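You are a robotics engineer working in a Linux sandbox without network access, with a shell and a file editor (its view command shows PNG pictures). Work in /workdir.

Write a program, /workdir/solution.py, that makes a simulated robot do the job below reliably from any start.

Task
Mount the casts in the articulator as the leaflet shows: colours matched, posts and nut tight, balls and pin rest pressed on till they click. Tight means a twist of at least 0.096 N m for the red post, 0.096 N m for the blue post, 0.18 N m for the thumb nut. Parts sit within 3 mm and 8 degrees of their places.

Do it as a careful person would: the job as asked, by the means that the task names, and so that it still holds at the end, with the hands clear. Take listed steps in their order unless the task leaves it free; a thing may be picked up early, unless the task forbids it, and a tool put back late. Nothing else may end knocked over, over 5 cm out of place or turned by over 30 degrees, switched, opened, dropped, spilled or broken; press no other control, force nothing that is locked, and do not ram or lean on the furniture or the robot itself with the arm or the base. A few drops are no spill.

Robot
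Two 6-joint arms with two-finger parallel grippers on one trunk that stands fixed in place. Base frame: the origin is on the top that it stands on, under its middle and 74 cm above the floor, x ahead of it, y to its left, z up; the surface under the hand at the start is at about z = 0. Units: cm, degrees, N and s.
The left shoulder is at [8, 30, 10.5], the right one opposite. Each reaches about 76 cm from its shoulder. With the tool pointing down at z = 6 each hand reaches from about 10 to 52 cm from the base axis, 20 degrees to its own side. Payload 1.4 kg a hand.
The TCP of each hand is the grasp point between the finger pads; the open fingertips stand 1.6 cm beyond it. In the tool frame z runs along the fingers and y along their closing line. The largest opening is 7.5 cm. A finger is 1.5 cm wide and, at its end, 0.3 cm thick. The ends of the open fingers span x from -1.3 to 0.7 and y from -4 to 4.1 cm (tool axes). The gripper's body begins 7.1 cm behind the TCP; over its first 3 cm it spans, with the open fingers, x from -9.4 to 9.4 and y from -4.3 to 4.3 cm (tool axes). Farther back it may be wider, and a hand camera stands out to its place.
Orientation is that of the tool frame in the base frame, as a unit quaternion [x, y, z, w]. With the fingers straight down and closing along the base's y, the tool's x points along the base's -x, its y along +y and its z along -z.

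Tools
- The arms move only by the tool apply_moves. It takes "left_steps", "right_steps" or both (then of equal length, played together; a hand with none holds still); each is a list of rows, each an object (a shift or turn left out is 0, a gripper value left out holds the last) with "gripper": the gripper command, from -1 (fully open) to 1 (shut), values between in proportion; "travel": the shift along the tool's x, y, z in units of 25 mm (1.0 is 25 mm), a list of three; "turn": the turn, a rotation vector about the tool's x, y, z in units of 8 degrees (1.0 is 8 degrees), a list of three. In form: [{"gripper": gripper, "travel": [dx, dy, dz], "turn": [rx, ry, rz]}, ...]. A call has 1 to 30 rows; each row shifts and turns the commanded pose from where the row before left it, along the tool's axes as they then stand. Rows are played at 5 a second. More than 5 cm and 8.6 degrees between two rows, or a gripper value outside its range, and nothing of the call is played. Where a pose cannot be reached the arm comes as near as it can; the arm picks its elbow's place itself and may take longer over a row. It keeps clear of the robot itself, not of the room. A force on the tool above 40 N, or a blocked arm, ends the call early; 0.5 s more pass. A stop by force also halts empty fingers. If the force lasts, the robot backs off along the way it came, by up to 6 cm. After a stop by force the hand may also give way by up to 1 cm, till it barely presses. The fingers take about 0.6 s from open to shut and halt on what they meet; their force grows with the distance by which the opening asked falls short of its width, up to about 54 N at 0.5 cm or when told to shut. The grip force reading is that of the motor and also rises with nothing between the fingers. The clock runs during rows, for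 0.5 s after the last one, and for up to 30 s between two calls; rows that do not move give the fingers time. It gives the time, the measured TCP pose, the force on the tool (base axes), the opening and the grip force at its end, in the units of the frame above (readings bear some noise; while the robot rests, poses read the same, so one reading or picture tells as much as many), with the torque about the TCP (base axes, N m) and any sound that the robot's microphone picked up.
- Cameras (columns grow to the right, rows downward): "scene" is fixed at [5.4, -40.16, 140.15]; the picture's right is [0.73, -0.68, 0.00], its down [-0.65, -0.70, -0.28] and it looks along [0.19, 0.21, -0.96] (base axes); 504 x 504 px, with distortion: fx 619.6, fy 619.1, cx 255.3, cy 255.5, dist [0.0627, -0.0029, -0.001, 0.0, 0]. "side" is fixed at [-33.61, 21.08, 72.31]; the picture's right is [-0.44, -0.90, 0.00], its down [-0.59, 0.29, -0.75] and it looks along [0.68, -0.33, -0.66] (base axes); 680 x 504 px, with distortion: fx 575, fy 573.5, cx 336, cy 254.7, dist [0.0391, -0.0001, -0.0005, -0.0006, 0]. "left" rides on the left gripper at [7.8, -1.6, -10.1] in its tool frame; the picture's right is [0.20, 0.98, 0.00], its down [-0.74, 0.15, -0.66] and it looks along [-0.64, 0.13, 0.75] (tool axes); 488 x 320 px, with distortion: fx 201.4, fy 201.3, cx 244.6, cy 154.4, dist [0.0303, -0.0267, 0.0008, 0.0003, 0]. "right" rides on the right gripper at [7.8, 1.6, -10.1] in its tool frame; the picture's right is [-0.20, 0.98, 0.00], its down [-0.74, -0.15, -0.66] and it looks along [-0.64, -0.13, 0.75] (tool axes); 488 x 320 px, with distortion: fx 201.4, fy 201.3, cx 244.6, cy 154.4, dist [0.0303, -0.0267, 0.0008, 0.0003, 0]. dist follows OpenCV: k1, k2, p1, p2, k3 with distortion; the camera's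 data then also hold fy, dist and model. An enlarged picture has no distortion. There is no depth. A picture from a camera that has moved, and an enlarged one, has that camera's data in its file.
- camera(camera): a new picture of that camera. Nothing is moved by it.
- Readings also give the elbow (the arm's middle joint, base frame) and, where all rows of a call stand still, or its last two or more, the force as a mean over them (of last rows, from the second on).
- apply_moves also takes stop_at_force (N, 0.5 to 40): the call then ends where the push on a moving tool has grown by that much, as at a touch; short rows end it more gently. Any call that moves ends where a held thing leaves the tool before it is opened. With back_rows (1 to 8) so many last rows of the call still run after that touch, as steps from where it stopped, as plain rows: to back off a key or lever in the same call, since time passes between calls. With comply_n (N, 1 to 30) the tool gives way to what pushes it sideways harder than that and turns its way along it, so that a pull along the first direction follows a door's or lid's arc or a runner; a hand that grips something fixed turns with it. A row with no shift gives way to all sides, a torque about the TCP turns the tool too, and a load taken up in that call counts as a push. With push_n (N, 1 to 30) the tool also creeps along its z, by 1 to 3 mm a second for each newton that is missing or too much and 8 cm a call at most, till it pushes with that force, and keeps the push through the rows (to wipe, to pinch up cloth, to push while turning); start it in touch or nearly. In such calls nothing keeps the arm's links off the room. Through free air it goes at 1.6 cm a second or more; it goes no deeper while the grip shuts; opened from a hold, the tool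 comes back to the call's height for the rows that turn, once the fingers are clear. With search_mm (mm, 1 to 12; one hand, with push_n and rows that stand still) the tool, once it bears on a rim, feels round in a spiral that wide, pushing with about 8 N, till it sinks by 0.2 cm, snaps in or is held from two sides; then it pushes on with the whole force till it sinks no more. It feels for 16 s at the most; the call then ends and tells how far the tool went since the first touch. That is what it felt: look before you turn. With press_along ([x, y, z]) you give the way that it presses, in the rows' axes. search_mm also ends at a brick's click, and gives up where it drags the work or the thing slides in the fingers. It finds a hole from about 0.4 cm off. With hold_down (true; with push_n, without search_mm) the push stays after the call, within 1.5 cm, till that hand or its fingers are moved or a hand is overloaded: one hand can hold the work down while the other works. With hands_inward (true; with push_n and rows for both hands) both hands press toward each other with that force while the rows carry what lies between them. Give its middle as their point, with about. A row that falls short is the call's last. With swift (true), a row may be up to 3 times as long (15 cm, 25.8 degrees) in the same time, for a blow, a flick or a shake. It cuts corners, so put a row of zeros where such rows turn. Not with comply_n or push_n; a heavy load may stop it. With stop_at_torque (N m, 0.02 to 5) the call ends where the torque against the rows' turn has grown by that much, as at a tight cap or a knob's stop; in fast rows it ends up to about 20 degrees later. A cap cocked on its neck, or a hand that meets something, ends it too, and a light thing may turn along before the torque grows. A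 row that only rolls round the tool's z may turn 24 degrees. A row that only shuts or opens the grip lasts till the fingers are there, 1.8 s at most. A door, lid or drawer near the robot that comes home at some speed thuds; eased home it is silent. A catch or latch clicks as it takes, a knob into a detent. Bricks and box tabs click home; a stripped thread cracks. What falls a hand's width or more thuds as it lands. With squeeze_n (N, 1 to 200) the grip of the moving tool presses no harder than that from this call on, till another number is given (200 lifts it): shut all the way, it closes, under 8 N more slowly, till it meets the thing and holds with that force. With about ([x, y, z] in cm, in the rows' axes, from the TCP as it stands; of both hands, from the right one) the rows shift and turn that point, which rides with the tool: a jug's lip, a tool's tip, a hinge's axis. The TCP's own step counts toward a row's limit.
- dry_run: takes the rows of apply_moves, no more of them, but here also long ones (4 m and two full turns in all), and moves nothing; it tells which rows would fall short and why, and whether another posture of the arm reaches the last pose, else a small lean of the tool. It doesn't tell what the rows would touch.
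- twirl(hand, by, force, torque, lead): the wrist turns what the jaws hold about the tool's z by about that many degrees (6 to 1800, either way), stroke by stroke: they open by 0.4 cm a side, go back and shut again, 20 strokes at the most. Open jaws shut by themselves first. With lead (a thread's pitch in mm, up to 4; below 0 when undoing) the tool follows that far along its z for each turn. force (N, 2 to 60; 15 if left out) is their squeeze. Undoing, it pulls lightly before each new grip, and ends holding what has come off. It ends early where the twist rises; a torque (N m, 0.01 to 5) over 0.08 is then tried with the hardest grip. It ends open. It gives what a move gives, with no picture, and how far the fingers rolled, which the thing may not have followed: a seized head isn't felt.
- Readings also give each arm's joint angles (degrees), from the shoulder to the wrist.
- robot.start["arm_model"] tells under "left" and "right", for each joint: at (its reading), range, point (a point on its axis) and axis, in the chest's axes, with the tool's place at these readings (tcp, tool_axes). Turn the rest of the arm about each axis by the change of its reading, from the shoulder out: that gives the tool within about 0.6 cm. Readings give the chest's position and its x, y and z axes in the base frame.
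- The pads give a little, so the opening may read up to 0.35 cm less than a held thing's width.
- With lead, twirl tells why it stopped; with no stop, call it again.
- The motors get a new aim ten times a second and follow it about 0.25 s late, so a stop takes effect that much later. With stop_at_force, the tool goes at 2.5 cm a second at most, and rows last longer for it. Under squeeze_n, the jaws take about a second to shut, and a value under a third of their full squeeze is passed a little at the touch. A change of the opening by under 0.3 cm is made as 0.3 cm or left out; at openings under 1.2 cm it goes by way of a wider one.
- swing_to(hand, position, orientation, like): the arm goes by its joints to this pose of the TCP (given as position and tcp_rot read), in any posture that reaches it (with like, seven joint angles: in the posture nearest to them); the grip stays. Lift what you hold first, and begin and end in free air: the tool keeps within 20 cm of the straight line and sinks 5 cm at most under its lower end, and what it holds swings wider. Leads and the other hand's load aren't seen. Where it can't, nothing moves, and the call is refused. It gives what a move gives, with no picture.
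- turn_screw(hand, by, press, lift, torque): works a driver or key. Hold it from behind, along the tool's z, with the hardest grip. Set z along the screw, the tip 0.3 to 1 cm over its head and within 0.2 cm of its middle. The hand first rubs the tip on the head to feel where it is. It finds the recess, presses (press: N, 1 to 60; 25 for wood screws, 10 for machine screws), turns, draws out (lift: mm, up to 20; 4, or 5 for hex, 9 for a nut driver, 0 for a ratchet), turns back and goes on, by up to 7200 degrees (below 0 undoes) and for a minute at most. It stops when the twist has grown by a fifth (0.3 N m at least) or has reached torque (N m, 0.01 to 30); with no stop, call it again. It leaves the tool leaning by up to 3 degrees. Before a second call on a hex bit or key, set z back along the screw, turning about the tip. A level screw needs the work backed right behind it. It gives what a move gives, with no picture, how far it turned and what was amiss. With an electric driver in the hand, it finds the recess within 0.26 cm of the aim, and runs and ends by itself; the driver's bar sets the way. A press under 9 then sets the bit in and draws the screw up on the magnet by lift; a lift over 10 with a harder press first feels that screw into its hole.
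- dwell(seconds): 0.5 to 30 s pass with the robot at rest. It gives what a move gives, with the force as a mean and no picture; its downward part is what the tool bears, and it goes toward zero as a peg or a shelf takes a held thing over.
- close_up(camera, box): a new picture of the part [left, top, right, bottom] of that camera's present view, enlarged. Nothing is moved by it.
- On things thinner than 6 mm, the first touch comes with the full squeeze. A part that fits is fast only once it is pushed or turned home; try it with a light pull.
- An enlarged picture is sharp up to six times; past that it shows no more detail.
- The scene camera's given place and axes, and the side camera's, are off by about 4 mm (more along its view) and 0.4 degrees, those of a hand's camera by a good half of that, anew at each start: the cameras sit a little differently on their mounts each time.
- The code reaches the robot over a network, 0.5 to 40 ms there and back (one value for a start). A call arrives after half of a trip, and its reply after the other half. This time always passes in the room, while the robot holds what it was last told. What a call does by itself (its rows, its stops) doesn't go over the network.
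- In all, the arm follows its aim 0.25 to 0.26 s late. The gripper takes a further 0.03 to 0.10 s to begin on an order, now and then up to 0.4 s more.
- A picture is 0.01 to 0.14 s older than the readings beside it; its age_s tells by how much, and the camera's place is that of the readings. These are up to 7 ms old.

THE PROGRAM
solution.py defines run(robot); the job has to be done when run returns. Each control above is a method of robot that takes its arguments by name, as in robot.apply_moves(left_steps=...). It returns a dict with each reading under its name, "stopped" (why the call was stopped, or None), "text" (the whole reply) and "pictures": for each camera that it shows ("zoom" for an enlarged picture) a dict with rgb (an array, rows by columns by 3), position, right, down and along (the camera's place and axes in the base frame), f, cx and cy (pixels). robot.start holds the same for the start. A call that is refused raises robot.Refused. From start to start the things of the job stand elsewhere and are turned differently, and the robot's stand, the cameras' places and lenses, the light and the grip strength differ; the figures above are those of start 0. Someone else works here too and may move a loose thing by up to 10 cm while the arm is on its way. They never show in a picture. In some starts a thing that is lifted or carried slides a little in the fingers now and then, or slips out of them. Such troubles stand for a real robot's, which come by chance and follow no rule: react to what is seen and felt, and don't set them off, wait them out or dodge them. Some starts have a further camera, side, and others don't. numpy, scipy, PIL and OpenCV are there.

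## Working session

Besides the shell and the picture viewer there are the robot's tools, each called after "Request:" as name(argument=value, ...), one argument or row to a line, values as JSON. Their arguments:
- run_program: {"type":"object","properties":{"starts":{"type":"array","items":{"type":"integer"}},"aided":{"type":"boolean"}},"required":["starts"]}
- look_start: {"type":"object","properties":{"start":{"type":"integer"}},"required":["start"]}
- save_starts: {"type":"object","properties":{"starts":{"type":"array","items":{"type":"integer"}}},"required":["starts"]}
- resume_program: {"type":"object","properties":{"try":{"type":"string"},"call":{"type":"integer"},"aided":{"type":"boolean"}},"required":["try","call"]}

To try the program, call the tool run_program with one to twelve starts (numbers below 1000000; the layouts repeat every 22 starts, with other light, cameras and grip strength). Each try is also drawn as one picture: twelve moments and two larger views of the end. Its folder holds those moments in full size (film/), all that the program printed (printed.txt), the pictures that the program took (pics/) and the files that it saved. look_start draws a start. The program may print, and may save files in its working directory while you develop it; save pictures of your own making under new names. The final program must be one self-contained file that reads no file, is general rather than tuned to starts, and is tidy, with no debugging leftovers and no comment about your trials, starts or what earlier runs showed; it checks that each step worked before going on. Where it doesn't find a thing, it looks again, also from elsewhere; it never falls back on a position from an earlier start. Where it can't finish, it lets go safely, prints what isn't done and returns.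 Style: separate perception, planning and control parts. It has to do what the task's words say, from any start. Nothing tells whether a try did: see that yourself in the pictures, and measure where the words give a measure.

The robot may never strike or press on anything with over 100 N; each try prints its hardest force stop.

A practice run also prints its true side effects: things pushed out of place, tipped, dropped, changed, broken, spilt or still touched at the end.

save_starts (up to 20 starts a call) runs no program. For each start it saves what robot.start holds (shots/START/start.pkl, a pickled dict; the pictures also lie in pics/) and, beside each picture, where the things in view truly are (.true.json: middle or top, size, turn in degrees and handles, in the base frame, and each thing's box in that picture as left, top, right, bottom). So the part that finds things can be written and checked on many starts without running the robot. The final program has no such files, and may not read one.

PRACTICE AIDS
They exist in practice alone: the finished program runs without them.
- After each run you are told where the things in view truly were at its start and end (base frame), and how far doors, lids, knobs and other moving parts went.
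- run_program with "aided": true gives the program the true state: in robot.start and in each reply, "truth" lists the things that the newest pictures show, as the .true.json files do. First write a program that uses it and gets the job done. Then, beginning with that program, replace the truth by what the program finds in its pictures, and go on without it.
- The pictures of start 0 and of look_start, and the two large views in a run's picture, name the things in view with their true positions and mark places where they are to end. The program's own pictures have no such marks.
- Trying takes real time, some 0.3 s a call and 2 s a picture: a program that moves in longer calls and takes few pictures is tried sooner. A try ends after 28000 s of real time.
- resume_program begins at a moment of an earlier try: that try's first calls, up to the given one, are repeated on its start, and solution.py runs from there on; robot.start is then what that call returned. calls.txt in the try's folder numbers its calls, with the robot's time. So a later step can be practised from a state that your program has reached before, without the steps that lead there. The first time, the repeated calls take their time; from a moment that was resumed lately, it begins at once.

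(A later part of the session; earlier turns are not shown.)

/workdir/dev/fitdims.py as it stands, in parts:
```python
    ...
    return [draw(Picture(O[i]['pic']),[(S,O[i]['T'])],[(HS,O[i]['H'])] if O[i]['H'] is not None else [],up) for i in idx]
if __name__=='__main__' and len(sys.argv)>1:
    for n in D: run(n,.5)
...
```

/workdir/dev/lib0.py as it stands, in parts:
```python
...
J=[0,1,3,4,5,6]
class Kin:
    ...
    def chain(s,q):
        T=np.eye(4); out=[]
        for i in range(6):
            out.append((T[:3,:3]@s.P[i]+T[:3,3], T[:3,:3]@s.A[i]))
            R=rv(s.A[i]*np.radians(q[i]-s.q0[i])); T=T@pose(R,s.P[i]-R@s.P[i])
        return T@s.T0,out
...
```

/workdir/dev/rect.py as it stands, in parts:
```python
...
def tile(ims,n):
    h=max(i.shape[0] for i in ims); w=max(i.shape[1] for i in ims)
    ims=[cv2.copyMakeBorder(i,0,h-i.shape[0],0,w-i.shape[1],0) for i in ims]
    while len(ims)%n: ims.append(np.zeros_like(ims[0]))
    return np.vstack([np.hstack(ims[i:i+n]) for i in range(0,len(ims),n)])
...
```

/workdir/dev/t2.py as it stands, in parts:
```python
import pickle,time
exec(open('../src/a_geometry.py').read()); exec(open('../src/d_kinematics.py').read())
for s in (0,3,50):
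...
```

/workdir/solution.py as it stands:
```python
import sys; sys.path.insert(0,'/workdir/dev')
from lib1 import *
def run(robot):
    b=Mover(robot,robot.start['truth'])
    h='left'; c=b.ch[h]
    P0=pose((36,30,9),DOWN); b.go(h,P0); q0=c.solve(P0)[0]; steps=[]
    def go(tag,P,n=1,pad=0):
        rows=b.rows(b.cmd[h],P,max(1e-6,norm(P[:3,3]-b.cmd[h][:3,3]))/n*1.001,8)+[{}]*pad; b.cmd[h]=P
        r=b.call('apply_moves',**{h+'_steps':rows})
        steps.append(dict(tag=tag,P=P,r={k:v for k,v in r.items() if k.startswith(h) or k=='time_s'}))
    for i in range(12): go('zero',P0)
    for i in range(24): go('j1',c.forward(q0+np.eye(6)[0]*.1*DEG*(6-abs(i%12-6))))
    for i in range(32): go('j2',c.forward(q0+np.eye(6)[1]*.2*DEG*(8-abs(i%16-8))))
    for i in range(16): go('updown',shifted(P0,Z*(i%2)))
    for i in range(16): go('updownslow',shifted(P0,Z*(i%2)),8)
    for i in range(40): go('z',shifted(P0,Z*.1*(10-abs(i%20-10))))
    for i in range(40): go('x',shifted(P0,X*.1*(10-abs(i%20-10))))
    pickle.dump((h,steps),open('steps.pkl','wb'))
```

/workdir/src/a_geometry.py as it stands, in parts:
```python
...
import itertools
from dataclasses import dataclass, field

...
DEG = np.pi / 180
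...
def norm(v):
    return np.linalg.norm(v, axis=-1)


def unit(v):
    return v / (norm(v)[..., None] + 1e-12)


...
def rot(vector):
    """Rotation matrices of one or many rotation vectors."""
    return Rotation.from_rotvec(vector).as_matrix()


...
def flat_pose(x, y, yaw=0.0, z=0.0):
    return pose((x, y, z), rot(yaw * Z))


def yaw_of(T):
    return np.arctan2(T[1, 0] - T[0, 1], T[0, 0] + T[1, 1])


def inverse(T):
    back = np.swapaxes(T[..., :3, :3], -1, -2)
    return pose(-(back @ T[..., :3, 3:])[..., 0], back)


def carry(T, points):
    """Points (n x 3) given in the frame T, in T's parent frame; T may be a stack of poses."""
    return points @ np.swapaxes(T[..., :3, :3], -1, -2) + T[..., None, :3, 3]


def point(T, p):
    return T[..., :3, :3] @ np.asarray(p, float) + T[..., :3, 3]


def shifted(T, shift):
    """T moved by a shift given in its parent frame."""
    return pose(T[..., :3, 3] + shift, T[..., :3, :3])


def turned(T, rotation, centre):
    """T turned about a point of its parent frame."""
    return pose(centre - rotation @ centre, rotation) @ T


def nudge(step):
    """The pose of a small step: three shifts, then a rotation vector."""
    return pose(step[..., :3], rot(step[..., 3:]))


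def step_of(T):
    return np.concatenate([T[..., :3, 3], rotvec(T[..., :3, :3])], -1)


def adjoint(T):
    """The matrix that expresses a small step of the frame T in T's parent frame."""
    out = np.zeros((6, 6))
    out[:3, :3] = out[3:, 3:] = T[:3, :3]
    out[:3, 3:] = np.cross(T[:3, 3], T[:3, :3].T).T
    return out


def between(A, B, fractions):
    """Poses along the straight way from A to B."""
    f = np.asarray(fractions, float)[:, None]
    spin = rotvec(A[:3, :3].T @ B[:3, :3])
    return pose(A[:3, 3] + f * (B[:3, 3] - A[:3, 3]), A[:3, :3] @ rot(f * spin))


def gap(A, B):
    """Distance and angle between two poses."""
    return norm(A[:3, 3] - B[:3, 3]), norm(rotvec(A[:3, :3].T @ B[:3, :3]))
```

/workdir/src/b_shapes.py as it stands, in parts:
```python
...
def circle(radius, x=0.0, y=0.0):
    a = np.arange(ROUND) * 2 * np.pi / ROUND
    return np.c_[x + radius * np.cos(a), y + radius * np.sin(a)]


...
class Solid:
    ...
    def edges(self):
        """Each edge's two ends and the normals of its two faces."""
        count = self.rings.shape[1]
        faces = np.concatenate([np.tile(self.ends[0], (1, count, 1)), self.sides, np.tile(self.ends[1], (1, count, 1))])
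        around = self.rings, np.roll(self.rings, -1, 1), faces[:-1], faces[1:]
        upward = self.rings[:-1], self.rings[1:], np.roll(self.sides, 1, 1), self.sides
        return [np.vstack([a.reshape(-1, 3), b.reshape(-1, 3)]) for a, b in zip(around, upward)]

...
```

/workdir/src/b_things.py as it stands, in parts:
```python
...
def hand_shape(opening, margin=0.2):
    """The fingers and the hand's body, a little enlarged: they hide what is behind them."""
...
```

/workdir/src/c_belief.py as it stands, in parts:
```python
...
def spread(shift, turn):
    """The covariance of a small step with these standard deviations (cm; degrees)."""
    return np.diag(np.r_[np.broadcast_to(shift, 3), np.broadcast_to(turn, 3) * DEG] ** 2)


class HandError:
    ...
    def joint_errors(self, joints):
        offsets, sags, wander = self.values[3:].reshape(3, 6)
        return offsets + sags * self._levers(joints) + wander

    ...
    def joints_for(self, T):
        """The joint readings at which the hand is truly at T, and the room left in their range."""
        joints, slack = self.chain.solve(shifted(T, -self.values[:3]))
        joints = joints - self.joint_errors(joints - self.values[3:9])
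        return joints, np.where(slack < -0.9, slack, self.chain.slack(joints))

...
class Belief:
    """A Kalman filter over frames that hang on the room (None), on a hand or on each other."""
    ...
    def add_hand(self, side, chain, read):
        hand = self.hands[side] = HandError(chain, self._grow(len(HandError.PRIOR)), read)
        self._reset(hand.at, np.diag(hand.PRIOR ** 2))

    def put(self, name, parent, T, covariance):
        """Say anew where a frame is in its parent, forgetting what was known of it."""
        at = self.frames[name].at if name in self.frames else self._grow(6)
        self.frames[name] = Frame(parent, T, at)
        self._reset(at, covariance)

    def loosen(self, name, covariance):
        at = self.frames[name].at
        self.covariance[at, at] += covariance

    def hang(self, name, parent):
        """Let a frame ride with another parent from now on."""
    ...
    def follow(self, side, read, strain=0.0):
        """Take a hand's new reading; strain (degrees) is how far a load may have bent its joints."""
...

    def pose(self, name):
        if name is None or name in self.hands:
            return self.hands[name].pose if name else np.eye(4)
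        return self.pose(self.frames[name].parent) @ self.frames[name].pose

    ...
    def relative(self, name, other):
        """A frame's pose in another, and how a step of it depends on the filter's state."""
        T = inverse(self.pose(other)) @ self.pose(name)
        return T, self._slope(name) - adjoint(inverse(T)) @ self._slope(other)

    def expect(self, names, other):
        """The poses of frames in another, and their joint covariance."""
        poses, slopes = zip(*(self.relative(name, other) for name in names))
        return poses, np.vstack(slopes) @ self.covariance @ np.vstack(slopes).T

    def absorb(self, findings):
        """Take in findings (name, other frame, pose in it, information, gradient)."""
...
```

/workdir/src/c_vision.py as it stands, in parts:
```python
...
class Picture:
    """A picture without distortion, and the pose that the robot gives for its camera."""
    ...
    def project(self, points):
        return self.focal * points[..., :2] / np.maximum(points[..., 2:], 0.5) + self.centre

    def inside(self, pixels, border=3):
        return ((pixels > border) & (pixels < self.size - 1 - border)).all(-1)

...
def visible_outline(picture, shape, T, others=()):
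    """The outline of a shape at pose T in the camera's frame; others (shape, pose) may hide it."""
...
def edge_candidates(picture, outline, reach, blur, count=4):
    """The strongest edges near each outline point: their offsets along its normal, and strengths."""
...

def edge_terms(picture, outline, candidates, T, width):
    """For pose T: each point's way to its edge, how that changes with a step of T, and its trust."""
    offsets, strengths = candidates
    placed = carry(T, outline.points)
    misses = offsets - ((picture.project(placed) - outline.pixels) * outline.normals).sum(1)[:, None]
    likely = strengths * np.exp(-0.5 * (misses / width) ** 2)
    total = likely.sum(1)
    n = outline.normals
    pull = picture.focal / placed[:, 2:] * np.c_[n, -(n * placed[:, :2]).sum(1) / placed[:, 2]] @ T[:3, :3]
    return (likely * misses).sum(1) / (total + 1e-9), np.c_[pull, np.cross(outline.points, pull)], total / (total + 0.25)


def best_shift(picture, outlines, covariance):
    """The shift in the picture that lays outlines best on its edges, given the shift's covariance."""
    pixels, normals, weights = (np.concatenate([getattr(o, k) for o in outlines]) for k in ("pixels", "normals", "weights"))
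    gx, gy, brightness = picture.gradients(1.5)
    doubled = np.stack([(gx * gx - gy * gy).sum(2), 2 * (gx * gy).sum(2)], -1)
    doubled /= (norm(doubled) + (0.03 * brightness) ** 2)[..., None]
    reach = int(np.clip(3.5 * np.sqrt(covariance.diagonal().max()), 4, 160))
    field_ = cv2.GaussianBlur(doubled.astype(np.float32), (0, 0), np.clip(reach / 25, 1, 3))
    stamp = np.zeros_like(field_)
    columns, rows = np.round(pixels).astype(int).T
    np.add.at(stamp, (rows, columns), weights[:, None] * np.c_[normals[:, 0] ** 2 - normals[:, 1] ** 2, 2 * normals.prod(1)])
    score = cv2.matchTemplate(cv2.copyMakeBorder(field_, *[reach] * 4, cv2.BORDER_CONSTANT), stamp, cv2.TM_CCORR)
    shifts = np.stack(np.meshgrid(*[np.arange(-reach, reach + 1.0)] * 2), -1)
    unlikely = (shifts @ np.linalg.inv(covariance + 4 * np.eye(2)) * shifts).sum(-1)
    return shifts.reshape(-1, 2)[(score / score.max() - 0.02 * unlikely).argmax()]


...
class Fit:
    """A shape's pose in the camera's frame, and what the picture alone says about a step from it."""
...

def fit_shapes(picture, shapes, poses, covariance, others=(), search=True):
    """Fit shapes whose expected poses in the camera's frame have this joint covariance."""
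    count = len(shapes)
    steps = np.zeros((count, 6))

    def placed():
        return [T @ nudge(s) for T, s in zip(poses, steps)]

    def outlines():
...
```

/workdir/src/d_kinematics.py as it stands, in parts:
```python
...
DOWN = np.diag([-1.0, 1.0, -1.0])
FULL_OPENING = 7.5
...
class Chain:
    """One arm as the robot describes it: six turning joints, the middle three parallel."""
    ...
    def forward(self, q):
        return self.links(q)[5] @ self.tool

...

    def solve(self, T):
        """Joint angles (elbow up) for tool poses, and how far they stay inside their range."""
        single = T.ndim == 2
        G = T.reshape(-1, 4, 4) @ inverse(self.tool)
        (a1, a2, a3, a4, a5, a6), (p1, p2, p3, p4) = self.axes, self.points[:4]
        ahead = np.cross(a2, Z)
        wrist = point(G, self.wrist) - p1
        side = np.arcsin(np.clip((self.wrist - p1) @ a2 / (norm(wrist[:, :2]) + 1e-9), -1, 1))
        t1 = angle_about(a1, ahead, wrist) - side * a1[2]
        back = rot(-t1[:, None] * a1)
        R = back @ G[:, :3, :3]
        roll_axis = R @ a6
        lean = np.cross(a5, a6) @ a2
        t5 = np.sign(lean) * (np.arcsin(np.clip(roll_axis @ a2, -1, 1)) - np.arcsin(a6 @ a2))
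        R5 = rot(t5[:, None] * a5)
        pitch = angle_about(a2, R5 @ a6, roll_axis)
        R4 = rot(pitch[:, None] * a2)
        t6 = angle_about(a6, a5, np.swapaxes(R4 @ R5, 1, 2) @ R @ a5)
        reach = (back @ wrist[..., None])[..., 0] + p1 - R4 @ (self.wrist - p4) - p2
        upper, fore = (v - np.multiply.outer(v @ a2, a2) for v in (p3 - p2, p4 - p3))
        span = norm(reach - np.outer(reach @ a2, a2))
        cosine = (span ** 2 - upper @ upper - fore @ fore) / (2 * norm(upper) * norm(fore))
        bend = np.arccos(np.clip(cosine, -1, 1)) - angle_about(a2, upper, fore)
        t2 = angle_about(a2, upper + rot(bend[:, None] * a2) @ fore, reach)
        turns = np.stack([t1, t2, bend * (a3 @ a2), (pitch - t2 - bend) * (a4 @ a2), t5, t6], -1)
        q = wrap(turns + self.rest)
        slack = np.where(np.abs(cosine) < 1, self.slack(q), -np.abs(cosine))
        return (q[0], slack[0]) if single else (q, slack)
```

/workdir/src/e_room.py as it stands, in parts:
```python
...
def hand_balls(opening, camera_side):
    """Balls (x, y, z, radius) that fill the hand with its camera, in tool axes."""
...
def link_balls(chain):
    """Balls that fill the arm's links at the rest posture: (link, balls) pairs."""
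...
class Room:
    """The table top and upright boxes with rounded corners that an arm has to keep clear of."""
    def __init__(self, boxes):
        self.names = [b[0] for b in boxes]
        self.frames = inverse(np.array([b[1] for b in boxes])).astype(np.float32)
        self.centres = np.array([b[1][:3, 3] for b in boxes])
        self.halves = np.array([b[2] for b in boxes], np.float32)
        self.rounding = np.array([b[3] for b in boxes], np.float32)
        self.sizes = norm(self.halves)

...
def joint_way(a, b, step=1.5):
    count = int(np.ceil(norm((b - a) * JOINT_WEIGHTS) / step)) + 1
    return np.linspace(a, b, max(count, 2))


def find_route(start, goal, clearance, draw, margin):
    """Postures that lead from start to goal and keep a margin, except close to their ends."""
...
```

```bash
cd /workdir && python3 - <<'E'
s=open('src/c_vision.py').read()
old=s[s.index("def fit_shapes("):]
new='''def first_guess(picture, outlines, poses, covariance, groups, scale):
    """Steps that shift each group of outlines in turn onto the picture's edges."""
    steps = np.zeros(len(covariance))
    for group in groups:
        group = [k for k in group if len(outlines[k].points) > 5]
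        slope, total = np.zeros((2, len(steps))), sum(outlines[k].weights.sum() for k in group)
        for k in group:
            middle = np.tile(outlines[k].points.mean(0), (2, 1))
            slope[:, 6 * k:6 * k + 6] = pixel_slopes(picture, middle, np.eye(2), poses[k]) * outlines[k].weights.sum() / total
        doubt = slope @ covariance @ slope.T
        if np.sqrt(doubt.trace()) > 0.12 * scale:
            moved = [(outlines[k], poses[k] @ nudge(steps[6 * k:6 * k + 6])) for k in group]
            shift = best_shift(picture, [replace(o, pixels=picture.project(carry(T, o.points))) for o, T in moved], doubt)
            gain = covariance @ slope.T @ np.linalg.inv(doubt + (0.04 * scale) ** 2 * np.eye(2))
            steps, covariance = steps + gain @ shift, covariance - gain @ slope @ covariance
    return steps


def fit_shapes(picture, shapes, poses, covariance, others=(), groups=(), start=None):
    """Fit shapes whose expected poses in the camera's frame have this joint covariance.

    Others (shape, pose) only hide them. The search sets out from the steps in start, and first
    shifts each group of shapes as a whole.
    """
    count = len(shapes)
    steps = np.zeros((count, 6)) if start is None else start.reshape(count, 6).copy()

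    def placed():
        return [T @ nudge(s) for T, s in zip(poses, steps)]

    def outlines():
        now = list(zip(shapes, placed()))
        return [visible_outline(picture, *now[k], now[:k] + now[k + 1:] + list(others)) for k in range(count)]

    def evidence(seen, found, width):
        information, gradient, trusts = np.zeros((count, 6, 6)), np.zeros((count, 6)), [np.zeros(0)] * count
        for k, (outline, candidates, T) in enumerate(zip(seen, found, placed())):
            if candidates is not None:
                miss, trusts[k] = edge_misses(picture, outline, candidates, T, width)
                slope = pixel_slopes(picture, outline.points, outline.normals, T)
                weighted = slope.T * trusts[k] * outline.weights / (25 * width ** 2)
                information[k], gradient[k] = weighted @ slope, weighted @ miss
        return information, gradient, trusts

    scale = picture.focal / np.mean([max(point(T, s.centre)[2], 5) for s, T in zip(shapes, poses)])
    if groups:
        steps += first_guess(picture, outlines(), placed(), covariance, groups, scale).reshape(count, 6)
    fine = float(np.clip(0.025 * scale, 0.7, 1.2))
    for width in (np.array([0.16, 0.09, 0.05, 0]) * scale).clip(fine):
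        seen = outlines()
        blur = 1.0 if width < 3.5 else 1.5
        found = [edge_candidates(picture, o, 3 * width, blur) if len(o.points) else None for o in seen]
        for _ in range(5):
            information, gradient, _ = evidence(seen, found, width)
            information = block_diag(*information)
            pulled = gradient.ravel() + information @ steps.ravel()
            steps = (covariance @ np.linalg.solve(np.eye(6 * count) + information @ covariance, pulled)).reshape(-1, 6)
    fits = []
    for outline, T, information, gradient, trust in zip(seen, placed(), *evidence(seen, found, fine)):
        weights = outline.weights * np.where(outline.rim, 1, 0.5)
        match = float(trust @ weights / (weights.sum() + 1e-9) / 0.8)
        fits.append(Fit(T, information, gradient, match, outline.weights.sum() / scale))
    return fits
'''
s=s.replace(old,new)
old=s[s.index("def edge_terms("):s.index("def best_shift(")]
new='''def edge_misses(picture, outline, candidates, T, width):
    """For the shape at pose T: each outline point's way to its edge, and the trust in that."""
    offsets, strengths = candidates
    moved = ((picture.project(carry(T, outline.points)) - outline.pixels) * outline.normals).sum(1)
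    misses = offsets - moved[:, None]
    likely = strengths * np.exp(-0.5 * (misses / width) ** 2)
    total = likely.sum(1)
    return (likely * misses).sum(1) / (total + 1e-9), total / (total + 0.25)


def pixel_slopes(picture, points, normals, T):
    """How far points of a shape move along these directions of the picture with a step of T."""
    placed = carry(T, points)
    pull = picture.focal / placed[:, 2:] * np.c_[normals, -(normals * placed[:, :2]).sum(1) / placed[:, 2]] @ T[:3, :3]
    return np.c_[pull, np.cross(points, pull)]


'''
s=s.replace(old,new)
s=s.replace("    columns, rows = np.round(pixels).astype(int).T\n","    columns, rows = np.round(pixels).astype(int).clip(0, picture.size - 1).T\n")
open('src/c_vision.py','w').write(s)
s=open('src/a_geometry.py').read()
s=s.replace("from dataclasses import dataclass, field","from dataclasses import dataclass, replace")
open('src/a_geometry.py','w').write(s)
E
cat > src/c_weyes.py <<'E'


# ======================================================================================
# Perception: looking at known things
# ======================================================================================

SIDES = ("left", "right")
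GOOD_MATCH = 0.45


def reading_pose(reading, side):
    return pose(reading[f"{side}_position"], Rotation.from_quat(reading[f"{side}_tcp_rot"]).as_matrix())


class Eyes:
    """Takes enlarged pictures, fits the things in them and hands the result to the belief."""

    def __init__(self, robot, belief):
        self.robot, self.belief = robot, belief
        self.lenses = {name: Picture(robot.start["pictures"][name]) for name in SIDES + ("scene",)}
        self.openings = {side: robot.start[f"{side}_grip_width"] for side in SIDES}
        self.random = np.random.default_rng(0)
        belief.put("scene camera", None, self.lenses["scene"].read_pose, spread((0.35, 0.35, 0.6), 0.35))
        for side in SIDES:
            mount = inverse(reading_pose(robot.start, side)) @ self.lenses[side].read_pose
            belief.put(f"{side} camera", side, mount, spread((0.2, 0.2, 0.3), 0.25))

    def picture(self, camera, points, margin):
        """An enlarged picture around points of the room, with a margin in cm."""
        lens = self.lenses[camera]
        seen = carry(inverse(self.belief.pose(f"{camera} camera")), points)
        pixels = lens.project(seen).clip(0, lens.size)
        reach = (pixels.max(0) - pixels.min(0)) / 2 + margin * lens.focal / max(np.median(seen[:, 2]), 5)
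        half = lens.size / 2 * np.clip((2 * reach / lens.size).max(), 1 / 6, 0.995)
        middle = np.clip((pixels.max(0) + pixels.min(0)) / 2, half + 0.1, lens.size - half - 0.1)
        reply = self.robot.close_up(camera=camera, box=np.r_[middle - half, middle + half].tolist())
        return Picture(reply["pictures"]["zoom"])

    def look(self, camera, names, focus=None):
        """Look at the named things, or at points of them; returns how well each one matched."""
        if focus is None:
            focus = np.vstack([carry(self.belief.pose(n), SHAPES[n].corners) for n in names])
        doubt = np.sqrt(self.belief.expect(names, f"{camera} camera")[1].diagonal().reshape(-1, 6)[:, :3].sum(1).max())
        return self.study(self.picture(camera, focus, 0.7 + 2.5 * doubt), camera, names)

    def study(self, picture, camera, names):
        """Fit the named things, and the others in view, to a picture."""
        belief, frame = self.belief, f"{camera} camera"
        back = inverse(belief.pose(frame))
        hands = [(hand_shape(self.openings[side]), back @ belief.pose(side)) for side in SIDES]
        in_view = {n: back @ belief.pose(n) for n in belief.frames if n in SHAPES}
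        in_view = {n: T for n, T in in_view.items() if n in names or shows(picture, SHAPES[n], T)}
        fitted = sorted(in_view, key=lambda n: (n not in names, -SHAPES[n].radius))[:max(len(names), 6)]
        others = hands + [(SHAPES[n], T) for n, T in in_view.items() if n not in fitted]
        poses, covariance = belief.expect(fitted, frame)
        free = [k for k, n in enumerate(fitted) if belief.root(n) != camera]
        groups = [free] + [[k] for k, n in enumerate(fitted) if n in names]
        best = None
        for attempt in range(self._attempts(covariance)):
            start = self.random.multivariate_normal(np.zeros(len(covariance)), 0.7 * covariance * (attempt > 0),
                                                    check_valid="ignore", method="eigh")
            fits = fit_shapes(picture, [SHAPES[n] for n in fitted], poses, covariance, others, groups, start)
            score = sum(f.length * (f.match - 0.3) for f in fits) / sum(f.length for f in fits + [Fit(*[1e-9] * 5)])
            if best is None or score > best[0]:
                best = score, fits
            if score > 0.33:
                break
        fits = dict(zip(fitted, best[1]))
        good = [(n, frame, f.pose, f.information, f.gradient) for n, f in fits.items() if f.match > GOOD_MATCH and f.length > 2]
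        if good:
            belief.absorb(good)
        return fits

    @staticmethod
    def _attempts(covariance):
        turn = np.sqrt(covariance.diagonal().reshape(-1, 6)[:, 3:].sum(1).max())
        return 12 if turn > 3 * DEG else 4 if turn > 1.5 * DEG else 1


def shows(picture, shape, T):
    corners = carry(T, shape.corners[::3])
    return (picture.inside(picture.project(corners)) & (corners[:, 2] > 3)).mean() > 0.15
E
python3 - <<'E'
s=open('/workdir/src/c_belief.py').read()
s=s.replace('''    def pose(self, name):
        if name is None''','''    def root(self, name):
        """The hand that a frame rides with, or None."""
        return self.root(self.frames[name].parent) if name in self.frames else name

    def pose(self, name):
        if name is None''')
open('/workdir/src/c_belief.py','w').write(s)
E
cat > src/g_arm.py <<'E'


# ======================================================================================
# Control: moving one arm
# ======================================================================================

FRICTION = np.array([0.15, 0.33, 0.33, 0.33, 0.22, 0.18]) * DEG


class Trouble(Exception):
    """A step that did not work out."""


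def rows_between(A, B, shift=4.8, turn=8.4 * DEG):
    """Rows of apply_moves that take the commanded pose from A to B."""
    distance, angle = gap(A, B)
    way = between(A, B, np.linspace(0, 1, int(max(distance / shift, angle / turn)) + 2))
    return [{"travel": (s[:3] / 2.5).tolist(), "turn": (s[3:] / (8 * DEG)).tolist()}
            for s in step_of(inverse(way[:-1]) @ way[1:])]


class Arm:
    """Moves one hand to true poses, in spite of the errors of its readings and of friction."""

    def __init__(self, robot, side, belief, eyes):
        self.robot, self.side, self.belief, self.eyes = robot, side, belief, eyes
        self.hand = belief.hands[side]
        self.chain, self.reading = self.hand.chain, robot.start
        self.aim, self.droop = reading_pose(robot.start, side), np.zeros(6)
        self.aim_known = False

    @property
    def pose(self):
        return self.hand.pose

    @property
    def opening(self):
        return self.reading[f"{self.side}_grip_width"]

    @property
    def force(self):
        return np.array(self.reading.get(f"{self.side}_mean force", self.reading[f"{self.side}_contact_force"]))

    def call(self, control, strain=0.0, **arguments):
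        self.reading = getattr(self.robot, control)(**arguments)
        for side in SIDES:
            self.belief.follow(side, reading_pose(self.reading, side), strain * (side == self.side))
            self.eyes.openings[side] = self.reading[f"{side}_grip_width"]
        if self.reading["stopped"] or "out of reach" in self.reading["text"]:
            self.lose_aim()
        return self.reading

    def lose_aim(self):
        """After a stop or a control that moves by itself, the commanded pose is only roughly known."""
        self.aim, self.aim_known = self.chain.forward(self.hand.joints + self.droop), False

    def regain_aim(self):
        if not self.aim_known:
            self.aim = self.chain.forward(self.chain.within(self.hand.joints + self.droop))
            self.call("swing_to", hand=self.side, position=self.aim[:3, 3].tolist(),
                      orientation=Rotation.from_matrix(self.aim[:3, :3]).as_quat().tolist())
            self.aim_known = True

    def command(self, postures, gripper=None, **options):
        """Command these postures one after the other; tells whether all of them were played."""
        aims = [self.aim, *self.chain.forward(self.chain.within(np.array(postures)))]
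        rows = [(row, b) for a, b in zip(aims, aims[1:]) for row in rows_between(a, b)]
        for first in range(0, len(rows), 30):
            steps = [row if gripper is None else dict(row, gripper=gripper) for row, _ in rows[first:first + 30]]
            self.aim = aims[-1]
            if self.call("apply_moves", **{f"{self.side}_steps": steps}, **options)["stopped"]:
                return False
        return True

    def _lead(self, goal):
        """The readings at which the joints are truly at goal, and how far the command must lead them."""
        way = goal - self.hand.joints - self.hand.play
        goal = goal - np.clip(self.hand.play - 5 * way, -self.hand.PLAY, self.hand.PLAY)
        return goal, self.droop + np.clip(2.3 * (goal - self.hand.joints), -FRICTION, FRICTION)

    def travel(self, route, opening=None):
        """Follow a route of postures through free air."""
        self.regain_aim()
        way = np.vstack([route[:1]] + [joint_way(a, b, 0.5)[1:] for a, b in zip(route, route[1:])])
        poses = self.chain.forward(way)
        steps = step_of(inverse(poses[:-1]) @ poses[1:])
        effort = np.r_[0, np.cumsum(np.maximum(norm(steps[:, :3]) / 4.2, norm(steps[:, 3:]) / (7.6 * DEG)) + 1e-6)]
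        paces = np.convolve(np.ones(int(effort[-1]) + 1), (0.3, 0.4, 0.3))
        marks = np.cumsum(paces) * effort[-1] / paces.sum()
        postures = np.array([np.interp(marks, effort, column) for column in way.T]).T
        lead = self.droop + np.clip(np.diff(postures, axis=0, prepend=way[:1]), -FRICTION, FRICTION)
        if not self.command(postures + lead, None if opening is None else gripper_value(opening)):
            raise Trouble(f"the {self.side} arm was stopped on its way: {self.reading['stopped']}")

    def glide(self, T, pace=1.0, learn=True, **options):
        """Move straight to the true pose T, by pace cm a row at most."""
        distance, angle = gap(self.pose, T)
        count = int(max(distance / pace, angle / (4 * DEG))) + 1
        way = self.hand.joints_for(between(self.pose, T, np.arange(1, count + 1) / count))[0]
        goal, lead = self._lead(way[-1])
        done = self.command(way + (goal - way[-1]) + lead, **options)
        if done and learn:
            self.droop += 0.45 * np.clip(goal - self.hand.joints, -0.6 * DEG, 0.6 * DEG)
        return done

    def settle(self, T, at=(0, 0, 0), within=(0.06, 0.15), tries=5, pace=1.0):
        """Glide till a point of the tool is where T puts it, within a level and an upright tolerance."""
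        for _ in range(tries):
            miss = point(T, at) - point(self.pose, at)
            if norm(miss[:2]) < within[0] and abs(miss[2]) < within[1] and gap(self.pose, T)[1] < 0.8 * DEG:
                return True
            if not self.glide(T, pace):
                raise Trouble(f"the {self.side} hand met something: {self.reading['stopped']}")
        return False

    def fingers(self, opening, **options):
        return self.call("apply_moves", **{f"{self.side}_steps": [{"gripper": gripper_value(opening)}]}, **options)


def gripper_value(opening):
    return float(np.clip(1 - 2 * opening / FULL_OPENING, -1, 1))
E
python3 - <<'E'
s=open('/workdir/src/d_kinematics.py').read()
s=s.replace('''    def solve(self, T):''','''    def within(self, q, margin=0.3 * DEG):
        return np.clip(q, self.limits[:, 0] + margin, self.limits[:, 1] - margin)

    def solve(self, T):''')
open('/workdir/src/d_kinematics.py','w').write(s)
E
cat > src/f_planner.py <<'E'


# ======================================================================================
# Planning: grips and moves
# ======================================================================================

PAD = np.array([(x, 0, z) for z in np.arange(1.6, -1.6, -0.1) for x in np.arange(0.5, max(-1.5, -2.3 + 0.81 * z) - 0.01, -0.1)])


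@dataclass
class Grip:
    """A pose of the tool in a part's frame, the part's width between the pads, and a penalty."""
    pose: np.ndarray
    width: float
    cost: float


def grips_at(centre, heights, width, yaws, tilts=range(-50, 51, 10), cost=0.0):
    """Grips whose pads close on an upright line of a part, between two heights.

    At yaw 0 they close along the part's y. A tilt turns the tool about its closing line.
    """
    out = []
    for tilt in tilts:
        lean = DOWN @ rot(tilt * DEG * Y)
        pad = PAD @ lean.T
        lift = heights[0] - pad[:, 2].min()
        ahead = -pad[pad[:, 2] + lift < heights[1] + 0.01, 0].mean() if tilt else 0.0
        out += [Grip(flat_pose(*centre, yaw * DEG) @ pose((ahead, 0, lift), lean), width, cost + abs(tilt) / 25) for yaw in yaws]
    return out


def both_ways(*yaws):
    return [yaw + half for yaw in yaws for half in (0, 180)]


ANY_YAW = range(0, 360, 15)
GRIPS = {
    "red post": grips_at((0, 0), (4.2, 6.7), 1.8, ANY_YAW),
    "beam": grips_at((0, 0), (0.15, 1.0), 2.2, both_ways(0)),
    "red ball": grips_at((0, 0), (0.25, 1.3), 1.8, ANY_YAW),
    "green plate": grips_at((0, 0), (0.2, 1.0), 5.6, ANY_YAW),
    "pin rest": grips_at((0, 0), (0.25, 1.2), 3.0, ANY_YAW),
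    "lower cast": grips_at((0, 0), (0.9, 2.3), 5.6, both_ways(0)) + grips_at((0, 1.4), (0.9, 2.3), 6.65, both_ways(90), cost=0.5)
    + [g for s in (-1, 1) for g in grips_at((-0.51 * s, 0.14), (0.9, 2.3), 6.5, both_ways(52 * s), cost=0.5)],
    "wax bite": grips_at((0, -0.2), (0.15, 1.0), 5.1, both_ways(0)) + grips_at((0, 0.9), (0.15, 1.0), 6.6, both_ways(90), cost=0.5),
    "upper cast": grips_at((0, 0), (2.0, 3.7), 5.6, both_ways(0)) + grips_at((0, 1.4), (2.0, 3.7), 6.65, both_ways(90), cost=0.5)
    + [g for s in (-1, 1) for g in grips_at((-0.51 * s, 0.14), (2.0, 3.7), 6.5, both_ways(52 * s), cost=0.5)],
    "upper arm": grips_at((0, 2.6), (0.45, 1.2), 2.4, both_ways(90)),
    "incisal pin": grips_at((0, 0), (10.0, 11.6), 1.4, ANY_YAW),
    "thumb nut": grips_at((0, 0), (0.3, 1.6), 2.8, ANY_YAW),
}
GRIPS.update({"blue post": GRIPS["red post"], "blue ball": GRIPS["red ball"], "orange plate": GRIPS["green plate"]})


def opening_for(width):
    return np.minimum(width + 1.3, FULL_OPENING)


def solid_box(solid):
    """The centre, half sizes and corner radius of a box around a solid."""
    halves = np.ptp(solid.corners, axis=0) / 2
    corners = np.abs(solid.corners - solid.centre)[:, :2]
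    rounding = max(r for r in np.linspace(0, halves[:2].min(), 9)
                   if norm(np.maximum(corners - halves[:2] + r, 0)).max() < r + 0.06)
    return solid.centre, halves, rounding


def box_balls(centre, halves, rounding):
    radius = max(halves.min(), 0.6)
    inner = np.maximum(halves - radius, 0)
    places = np.array(list(itertools.product(*(np.linspace(-h, h, int(np.ceil(h / radius)) + 1) for h in inner))))
    flat = np.maximum(np.abs(places[:, :2]) - halves[:2] + rounding, 0)
    excess = np.maximum(norm(flat) - max(rounding - radius, 0), 0) * (rounding > radius)
    places[:, :2] -= np.sign(places[:, :2]) * unit(flat) * excess[:, None]
    return np.c_[centre + places, np.full(len(places), radius)]


BOXES = {name: [solid_box(s) for s in shape.solids] for name, shape in SHAPES.items()}
BALLS = {name: np.vstack([box_balls(*box) for box in boxes]) for name, boxes in BOXES.items()}


def placed_balls(T, balls):
    centres = carry(T, balls[..., :3])
    return np.concatenate([centres, np.broadcast_to(balls[..., 3:], centres.shape[:-1] + (1,))], -1)


class Planner:
    """Finds postures, routes and grips that keep clear of everything that is known."""

    def __init__(self, belief, eyes):
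        self.belief, self.eyes = belief, eyes
        self.obstacles = [(pose((0, 0, 40)), (4, 4, 40), 4), (pose((0, 0, 5)), (6, 6, 6), 6)]
        self.link_balls = {side: link_balls(hand.chain) for side, hand in belief.hands.items()}

    def held(self, side):
        return [n for n in SHAPES if n in self.belief.frames and self.belief.root(n) == side]

    def body(self, side, joints, opening, load=None):
        """Balls that fill an arm, its hand and its load (balls in tool axes), for many postures."""
        hand = self.belief.hands[side]
        links = [shifted(L, hand.values[:3]) for L in hand.chain.links(joints + hand.joint_errors(hand.joints))]
        tool = links[5] @ hand.chain.tool
        balls = [placed_balls(links[k], b) for k, b in self.link_balls[side]]
        balls.append(placed_balls(tool, hand_balls(opening, 1 if side == "right" else -1)))
        return np.concatenate(balls + ([] if load is None else [placed_balls(tool, load)]), -2)

    def room(self, side, moved=None, with_other_arm=True):
        """What one arm has to keep clear of; moved gives other poses (or None) for some things."""
        poses = {n: self.belief.pose(n) for n in SHAPES if n in self.belief.frames and self.belief.root(n) is None}
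        poses.update(moved or {})
        boxes = [(T @ pose(centre), halves, rounding) for n, T in poses.items() if T is not None
                 for centre, halves, rounding in BOXES[n]]
        for other, hand in self.belief.hands.items():
            boxes.append((pose(hand.chain.foot + (0, 0, 0.5)), (4.2, 10.5, 1.0), 0.5))
            if other != side:
                boxes.append((pose(hand.chain.foot + (0, 0, 7)), (6, 6, 8), 6))
            if other != side and with_other_arm:
                balls = self.body(other, hand.joints, self.eyes.openings[other])
                boxes += [(pose(b[:3]), (b[3] + 1,) * 3, b[3] + 1) for b in balls[balls[:, 3] > 0.75]]
        return Room(boxes + self.obstacles)

    def clearance(self, side, room, joints, opening, load=None, table=0.0):
        balls = self.body(side, joints, opening, load)
        own = Room([(pose(self.belief.hands[side].chain.foot + (0, 0, 6)), (5, 5, 8), 5)])
        return np.minimum(room.clearance(balls, table), own.clearance(balls[:, 12:], np.inf))

    def route(self, side, goal, opening):
        """Postures that lead the arm, with what it holds, to the posture goal."""
        hand, room = self.belief.hands[side], self.room(side)
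        loads = [placed_balls(inverse(hand.pose) @ self.belief.pose(n), BALLS[n]) for n in self.held(side)]
        load = np.vstack(loads) if loads else None

        def draw(random):
            for reach in (0.15, 0.3, 0.5, 0.9, 1.3):
                low, high = np.minimum(hand.joints, goal) - reach, np.maximum(hand.joints, goal) + reach
                yield from hand.chain.within(random.uniform(low, high, (60, 6)), 3 * DEG)

        for margin in (2.5, 1.2):
            route = find_route(hand.joints, goal, lambda q: self.clearance(side, room, q, opening, load), draw, margin)
            if route is not None:
                return np.array(route)
        raise Trouble(f"the {side} arm finds no free way")

    def eased(self, side, T):
        """The posture for a pose, with the tool leaning outward as far as the wrist needs it."""
        hand = self.belief.hands[side]
        axis = unit(np.cross(T[:3, 3] - hand.chain.foot, Z))
        joints, slack = hand.joints_for(np.array([turned(T, rot(a * DEG * axis), T[:3, 3]) for a in range(0, 50, 3)]))
        return joints[np.argmax(slack > 2 * DEG)] if slack.max() > 2 * DEG else None

    def grip_costs(self, side, grips, T, room, lift):
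        """How bad each grip is for taking a part from the pose T, or for putting it there."""
        hand = self.belief.hands[side]
        tools = T @ np.array([g.pose for g in grips])
        costs = np.full(len(grips), np.inf)
        ways = [hand.joints_for(shifted(tools, height * Z)) for height in (0, lift / 2, lift)]
        slack = np.min([s for _, s in ways], 0)
        widths = np.array([g.width for g in grips])
        for width in np.unique(widths[slack > 1.5 * DEG]):
            use = (slack > 1.5 * DEG) & (widths == width)
            free = np.min([self.clearance(side, room, q[use], opening_for(width), table=0.45) for q, _ in ways], 0)
            costs[use] = np.where(free > 0.15, 0.5 / free.clip(0.1) + 4 * DEG / slack[use], np.inf)
        return costs
E
python3 - <<'E'
s=open('/workdir/src/e_room.py').read()
s=s.replace('''        self.names = [b[0] for b in boxes]
        self.frames = inverse(np.array([b[1] for b in boxes])).astype(np.float32)
        self.centres = np.array([b[1][:3, 3] for b in boxes])
        self.halves = np.array([b[2] for b in boxes], np.float32)
        self.rounding = np.array([b[3] for b in boxes], np.float32)
''','''        poses, self.halves, self.rounding = (np.array(column, np.float32) for column in zip(*boxes))
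        self.frames, self.centres = inverse(poses).astype(np.float32), poses[:, :3, 3]
''')
open('/workdir/src/e_room.py','w').write(s)
E
ls src
```

```text
a_geometry.py
b_shapes.py
b_things.py
c_belief.py
c_vision.py
c_weyes.py
d_kinematics.py
e_room.py
f_planner.py
g_arm.py
```

```bash
cd /workdir && cat > build.py <<'E'
"""build.py [dev file ...]: concatenates src (and dev tails) into solution.py"""
import glob,sys
text=''.join(open(f).read() for f in sorted(glob.glob('/workdir/src/*.py')))
for f in sys.argv[1:]: text+='\n\n'+open(f'/workdir/dev/{f}.py').read()
compile(text,'solution.py','exec')
open('/workdir/solution.py','w').write(text); print(len(text.splitlines()),'lines')
E
cat > dev/spy.py <<'E'
# ---- dev harness
import pickle, time, os, json, sys, types
np.set_printoptions(precision=2,suppress=True,linewidth=200)
LONG={'base':'articulator base','beam':'cross beam','green plate':'green mounting plate','orange plate':'orange mounting plate','red ball':'red hinge ball','blue ball':'blue hinge ball','board':'parts board'}
SHORT={v:k for k,v in LONG.items()}
U6=np.r_[1,1,1,DEG,DEG,DEG]
class Spy:
    n=0; t=0; truth={}; pics=0
    def __init__(s,robot): s.__dict__['r']=robot; s.__dict__['start']=robot.start; s.__dict__['Refused']=robot.Refused; Spy.note(robot.start)
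    @staticmethod
    def note(r):
        Spy.t=r.get('time_s',Spy.t)
        for t in r.get('truth') or []: Spy.truth[SHORT.get(t['name'],t['name'])]=t
    def __getattr__(s,name):
        def f(**k):
            Spy.n+=1; r=getattr(s.r,name)(**k); Spy.note(r)
            extra={a:b for a,b in r.items() if not(a.startswith(('left_','right_','chest')) or a in('text','pictures','time_s','truth') or 'joints allow' in a or b is None)}
            if extra and name not in('camera','close_up'): log('    >',name,extra)
            return r
        return f
def log(*a):
    with open('log.txt','a') as f: print(f'[{Spy.n} {Spy.t:.0f}s]',*a,file=f)
def truth_pose(n,t=None):
    t=t or Spy.truth[n]; R=rot(t['yaw']*DEG*Z)
    if t['tilt']>45: R=R@rot(90*DEG*Y)
    return pose(np.array(t['centre'])-R@SHAPES[n].centre,R)
def overlay(pic,items,others=(),up=2):
    im=cv2.resize(pic.rgb[:,:,::-1].astype(np.uint8),None,fx=up,fy=up,interpolation=cv2.INTER_CUBIC)
    for k,(s,T) in enumerate(items):
        o=visible_outline(pic,s,T,items[:k]+items[k+1:]+list(others))
        for p,r in zip(o.pixels,o.rim): cv2.circle(im,tuple(np.round(((p+.5)*up-.5)*16).astype(int)),9,(0,255,0) if r else (0,255,255),-1,cv2.LINE_AA,4)
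    return im
_study=Eyes.study
def study(self,picture,camera,names):
    os.makedirs('looks',exist_ok=True); b=self.belief; fr=camera+' camera'
    state=pickle.dumps((b,self.openings)); before={n:b.relative(n,fr)[0] for n in b.frames if n in SHAPES}
    t=time.process_time(); fits=_study(self,picture,camera,names); t=time.process_time()-t
    log(f'  look {camera} {t:.1f}s:',' | '.join(f"{n} m{f.match:.2f} l{f.length:.0f} d{norm(point(f.pose,SHAPES[n].centre)-point(before[n],SHAPES[n].centre)):.2f}" for n,f in fits.items()))
    back=inverse(b.pose(fr))
    cv2.imwrite(f'looks/{Spy.n:04d}.png',picture.rgb[:,:,::-1].astype(np.uint8))
    pickle.dump(dict(state=state,camera=camera,names=names,fits=fits,focal=picture.focal,centre=picture.centre,read=picture.read_pose,truth=dict(Spy.truth),hands=[(self.openings[s],back@b.pose(s)) for s in SIDES],after={n:back@b.pose(n) for n in before}),open(f'looks/{Spy.n:04d}.pkl','wb'))
    return fits
Eyes.study=study
def _reg():
    m=types.ModuleType('sol'); m.__dict__.update(globals()); sys.modules['sol']=m
    for v in list(globals().values()):
        if isinstance(v,type) and v.__module__==__name__: v.__module__='sol'
class Pk(pickle.Pickler):
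    def persistent_id(s,o): return 'robot' if isinstance(o,Spy) else None
def checkpoint(job,tag):
    for l in job.eyes.lenses.values(): l._gradients={}
    Pk(open(f'cp_{tag}.pkl','wb')).dump((job,Spy.n,Spy.truth)); log('CHECKPOINT',tag,'call',Spy.n)
def restore(robot,path):
    u=type('U',(pickle.Unpickler,),{'persistent_load':lambda s,p:robot})(open(path,'rb'))
    job,Spy.n,Spy.truth=u.load(); return job
def seed_from_truth(job,start):
    import glob
    for f in glob.glob(f'/workdir/shots/{start}/pics/*.true.json'):
        for t in json.load(open(f))['things']: Spy.truth.setdefault(SHORT.get(t['name'],t['name']),t)
    a,b=(np.array(Spy.truth[n]['centre']) for n in('red post','blue post'))
    Spy.truth['board']=dict(centre=[b[0],b[1],2.1],yaw=np.arctan2(*(b-a)[1::-1])/DEG,tilt=0)
    for n,t in Spy.truth.items():
        if n in SHAPES:
            T=truth_pose(n); T[2,3]={'red post':.8,'blue post':.8,'incisal pin':1.2}.get(n,.9 if t['tilt']>45 else 0)
            A=adjoint(inverse(pose((0,0,0),T[:3,:3])))
            job.belief.put(n,None,T,A@spread((.2,.2,.01),(.1,.1,0 if n in ROUND_PARTS and t['tilt']<45 else 1.5))@A.T+(spread(0,(2,2,0)) if n=='incisal pin' else 0))
        else: job.planner.obstacles.append((flat_pose(*t['centre'][:2],t['yaw']*DEG,t['centre'][2]),np.array(t['size'])/2+1,0))
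def start_number():
    n=int(os.getcwd().split('start')[-1].split('_')[0]); return {6:50,7:51}.get(n%22,n%22)
def errs(job,*names):
    for n in names:
        t=Spy.truth[n]; T=job.belief.pose(n)
        log('  truth',n,t['centre'],'yaw',t['yaw'],'tilt',t['tilt'],t.get('foot_top_z'),'belief',point(T,SHAPES[n].centre),'yaw %.1f tilt %.1f'%(yaw_of(T)/DEG,np.arccos(min(1,T[2,2]))/DEG))
def state(arm,tag=''):
    r=arm.reading; s=arm.side
    log(' ',tag,'pos',arm.pose[:3,3],'aim-read',arm.aim[:3,3]-reading_pose(r,s)[:3,3],'F',arm.force,'T',r[s+'_wrist_torque'],'w',arm.opening,'gf',r[s+'_gripper_force'],'q',(arm.hand.joints/DEG).round(0))
_reg()
E
cat > dev/view.py <<'E'
"""view.py run call[,call..] [cols] [raw]: overlays of saved looks -> pics/m1.png"""
import sys,glob
src=''.join(open(f).read() for f in sorted(glob.glob('/workdir/src/*.py')))+open('/workdir/dev/spy.py').read()
exec(compile(src,'sol','exec'))
sys.path.insert(0,'/workdir/dev')
from rect import tile,out
def load_look(run,n):
    d=pickle.load(open(f'/workdir/runs/{run}/looks/{n:04d}.pkl','rb')); R=d['read']
    d['pic']=Picture(dict(rgb=cv2.imread(f'/workdir/runs/{run}/looks/{n:04d}.png')[:,:,::-1],f=d['focal'],cx=d['centre'][0]+.5,cy=d['centre'][1]+.5,position=R[:3,3],right=R[:3,0],down=R[:3,1],along=R[:3,2]))
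    return d
def looks_of(run): return sorted(int(f[-8:-4]) for f in glob.glob(f'/workdir/runs/{run}/looks/*.png'))
if __name__=='__main__':
    run=sys.argv[1]; have=looks_of(run); ns=[]
    for a in sys.argv[2].split(','):
        lo,hi=(a.split('-')*2)[:2]; ns+=[n for n in have if int(lo)<=n<=int(hi)]
    cols=int(sys.argv[3]) if len(sys.argv)>3 else 3; ims=[]
    for n in ns:
        d=load_look(run,n); up=1.6 if cols<=2 else 1.08 if cols==3 else .82
        if d['camera']=='scene': up*=.66
        im=overlay(d['pic'],[] if len(sys.argv)>4 else [(SHAPES[k],f.pose) for k,f in d['fits'].items()],[(hand_shape(w),T) for w,T in d['hands']],up)
        cv2.putText(im,str(n),(4,16),0,.55,(255,0,255),2); ims.append(im)
    out(tile(ims,cols))
E
cat > dev/x0.py <<'E'
SEATS={'red post':(-5.5,5.8,1.5),'blue post':(5.5,5.8,1.5),'beam':(0,5.8,8.3),'red ball':(-5.5,5.8,9.3),'blue ball':(5.5,5.8,9.3),'green plate':(0,0,1.5),'pin rest':(0,-6.8,1.5),
 'lower cast':(0,0,2.5),'wax bite':(0,.55,6.0),'upper cast':(0,0,6.4),'orange plate':(0,0,10.1),'upper arm':(0,0,10.7),'incisal pin':(0,-6.8,2.7),'thumb nut':(0,0,11.9)}
class Job:
    def __init__(self,robot):
        self.robot=robot; self.belief=b=Belief(); st=robot.start
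        for s in SIDES: b.add_hand(s,Chain(st['arm_model'][s],np.array(st['chest position'])),reading_pose(st,s))
        self.eyes=Eyes(robot,b); self.planner=Planner(b,self.eyes); self.arms={s:Arm(robot,s,b,self.eyes) for s in SIDES}
    def go(self,arm,q,opening=None):
        if q is None: raise Trouble('out of reach')
        arm.travel(self.planner.route(arm.side,q,max(arm.opening,opening or 0)),opening)
    def view(self,arm,name,roll,height=10):
        c=point(self.belief.pose(name),SHAPES[name].centre); az=np.arctan2(*(c-arm.chain.foot)[1::-1]); room=self.planner.room(arm.side)
        for h in(height,height+3,height+6):
          for lean in(10,20,30,40):
            R=rot(az*Z)@rot(-lean*DEG*Y)@DOWN@rot(roll*DEG*Z); q,sl=arm.hand.joints_for(pose(c-R@(2,0,h),R))
            if sl>3*DEG and self.planner.clearance(arm.side,room,q[None],7.5)[0]>3:
                self.go(arm,q,7.5); return self.eyes.look(arm.side,[name])
    def calibrate(self,arm):
        for roll in(0,70,-70): self.view(arm,'base',roll)
        log('cal',arm.hand.values[:3],arm.hand.values[3:9]/DEG)
    def park(self,arm):
        self.go(arm,np.array([-50 if arm.side=='left' else 50,-40,100,70,90,0])*DEG)
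    def choose(self,arm,name,goal,grips=None,lift=2.0):
        P=self.planner; grips=grips or GRIPS[name]; T=self.belief.pose(name)
        c=np.array([g.cost for g in grips])+P.grip_costs(arm.side,grips,T,P.room(arm.side,None,False),lift)
        if goal is not None: c=c+P.grip_costs(arm.side,grips,goal,P.room(arm.side,{name:goal},False),lift)
        log('choose',name,np.isfinite(c).sum(),'best %.2f'%c.min()); 
        if not np.isfinite(c.min()): raise Trouble('no grip')
        return grips[c.argmin()]
    def pick(self,arm,name,grip,squeeze=20,lift=2.0):
        b=self.belief; aim=lambda h=0:shifted(b.pose(name)@grip.pose,h*Z)
        top=carry(b.pose(name),SHAPES[name].corners)[:,2].max()-aim()[2,3]+1.6
        self.go(arm,self.planner.eased(arm.side,aim(top+2.5)),opening_for(grip.width))
        self.eyes.look(arm.side,[name])
        arm.glide(aim(min(lift,top+.4)),1.5); self.eyes.look(arm.side,[name])
        arm.glide(aim()); n=Spy.n; ok=arm.settle(aim(),within=(.1,.08)); log('  settle',ok,Spy.n-n)
        self.eyes.look(arm.side,[name]); log('  grip miss',step_of(inverse(aim())@arm.pose)/U6)
        arm.fingers(0,squeeze_n=squeeze); state(arm,'closed')
        self.take(arm,name,grip)
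        arm.glide(shifted(arm.pose,lift*Z)); state(arm,'lifted'); before=b.frames[name].pose
        self.eyes.look(arm.side,[name]); log('  slip',step_of(b.frames[name].pose@inverse(before))/U6); errs(self,name)
    def take(self,arm,name,grip):
        b=self.belief; b.hang(name,arm.side); T=b.frames[name].pose; A=adjoint(inverse(T)); c=spread((.06,.15,.05),(1.5,1,3*(name not in ROUND_PARTS)))
        b.loosen(name,A@c@A.T)
    def seat(self,name,height=0):
        T=self.belief.pose('base')@pose(np.add(SEATS[name],(0,0,height)))
        return T
    def tool_for(self,arm,name,goal): return goal@inverse(self.belief.frames[name].pose)
    def tip(self,name): return self.belief.frames[name].pose[:3,3]
    def miss(self,name,goal): return step_of(inverse(goal)@self.belief.pose(name))/U6
    def best_yaw(self,arm,name,grip,yaws=range(0,360,15),lift=2):
        P=self.planner; room=P.room(arm.side,{name:self.seat(name)},False)
        c=P.grip_costs(arm.side,[Grip(flat_pose(0,0,y*DEG)@grip.pose,grip.width,0) for y in yaws],self.seat(name),room,lift)
        return flat_pose(0,0,list(yaws)[c.argmin()]*DEG)
    def line_up(self,arm,name,goal,height,looks=4):
        for k in range(looks):
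            G=shifted(goal(),height*Z); n=Spy.n
            ok=arm.settle(self.tool_for(arm,name,G),self.tip(name)); 
            self.eyes.look(arm.side,[name,'base'],np.vstack([carry(G,SHAPES[name].corners),carry(G,np.array([[3,3,-2],[-3,-3,-2],[3,-3,-2],[-3,3,-2]]))]))
            m=self.miss(name,shifted(goal(),height*Z)); log('  line up',ok,Spy.n-n-1,m)
            if norm(m[:2])<.07 and norm(m[3:5])<1: break
    def release(self,arm,name,grip,parent='base',up=2.5):
        arm.fingers(opening_for(grip.width)); self.belief.hang(name,parent); self.belief.loosen(name,spread(.1,(1,1,2*(name not in ROUND_PARTS))))
        arm.glide(shifted(arm.pose,up*Z)); self.eyes.look(arm.side,[name,'base']); log('  rel. pose',step_of(self.belief.frames[name].pose)/U6); errs(self,name,'base')
E
cat > dev/x1.py <<'E'
def run(robot):
    robot=Spy(robot); J=Job(robot); seed_from_truth(J,start_number()); arm=J.arms['left']
    J.park(J.arms['right']); J.calibrate(arm); errs(J,'base'); checkpoint(J,'cal')
    name='red post'; grip=J.choose(arm,name,None,[g for g in GRIPS[name] if g.cost==0])
    J.pick(arm,name,grip,25,2.5); checkpoint(J,'picked')
    Y_=J.best_yaw(arm,name,grip); goal=lambda:J.seat(name)@Y_
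    J.go(arm,J.planner.eased(arm.side,J.tool_for(arm,name,shifted(goal(),3*Z)))); J.eyes.look(arm.side,[name,'base'])
    J.line_up(arm,name,goal,1.5); checkpoint(J,'lined')
    for h in(1.1,.8,.5,.2,-.1,-.4):
        arm.glide(J.tool_for(arm,name,shifted(goal(),h*Z)),.3,False); state(arm,f'h{h}'); J.eyes.look(arm.side,[name,'base']); log('   at',J.miss(name,goal())); errs(J,name)
    checkpoint(J,'on')
E
python3 build.py spy x0 x1
```

```text
1444 lines
```

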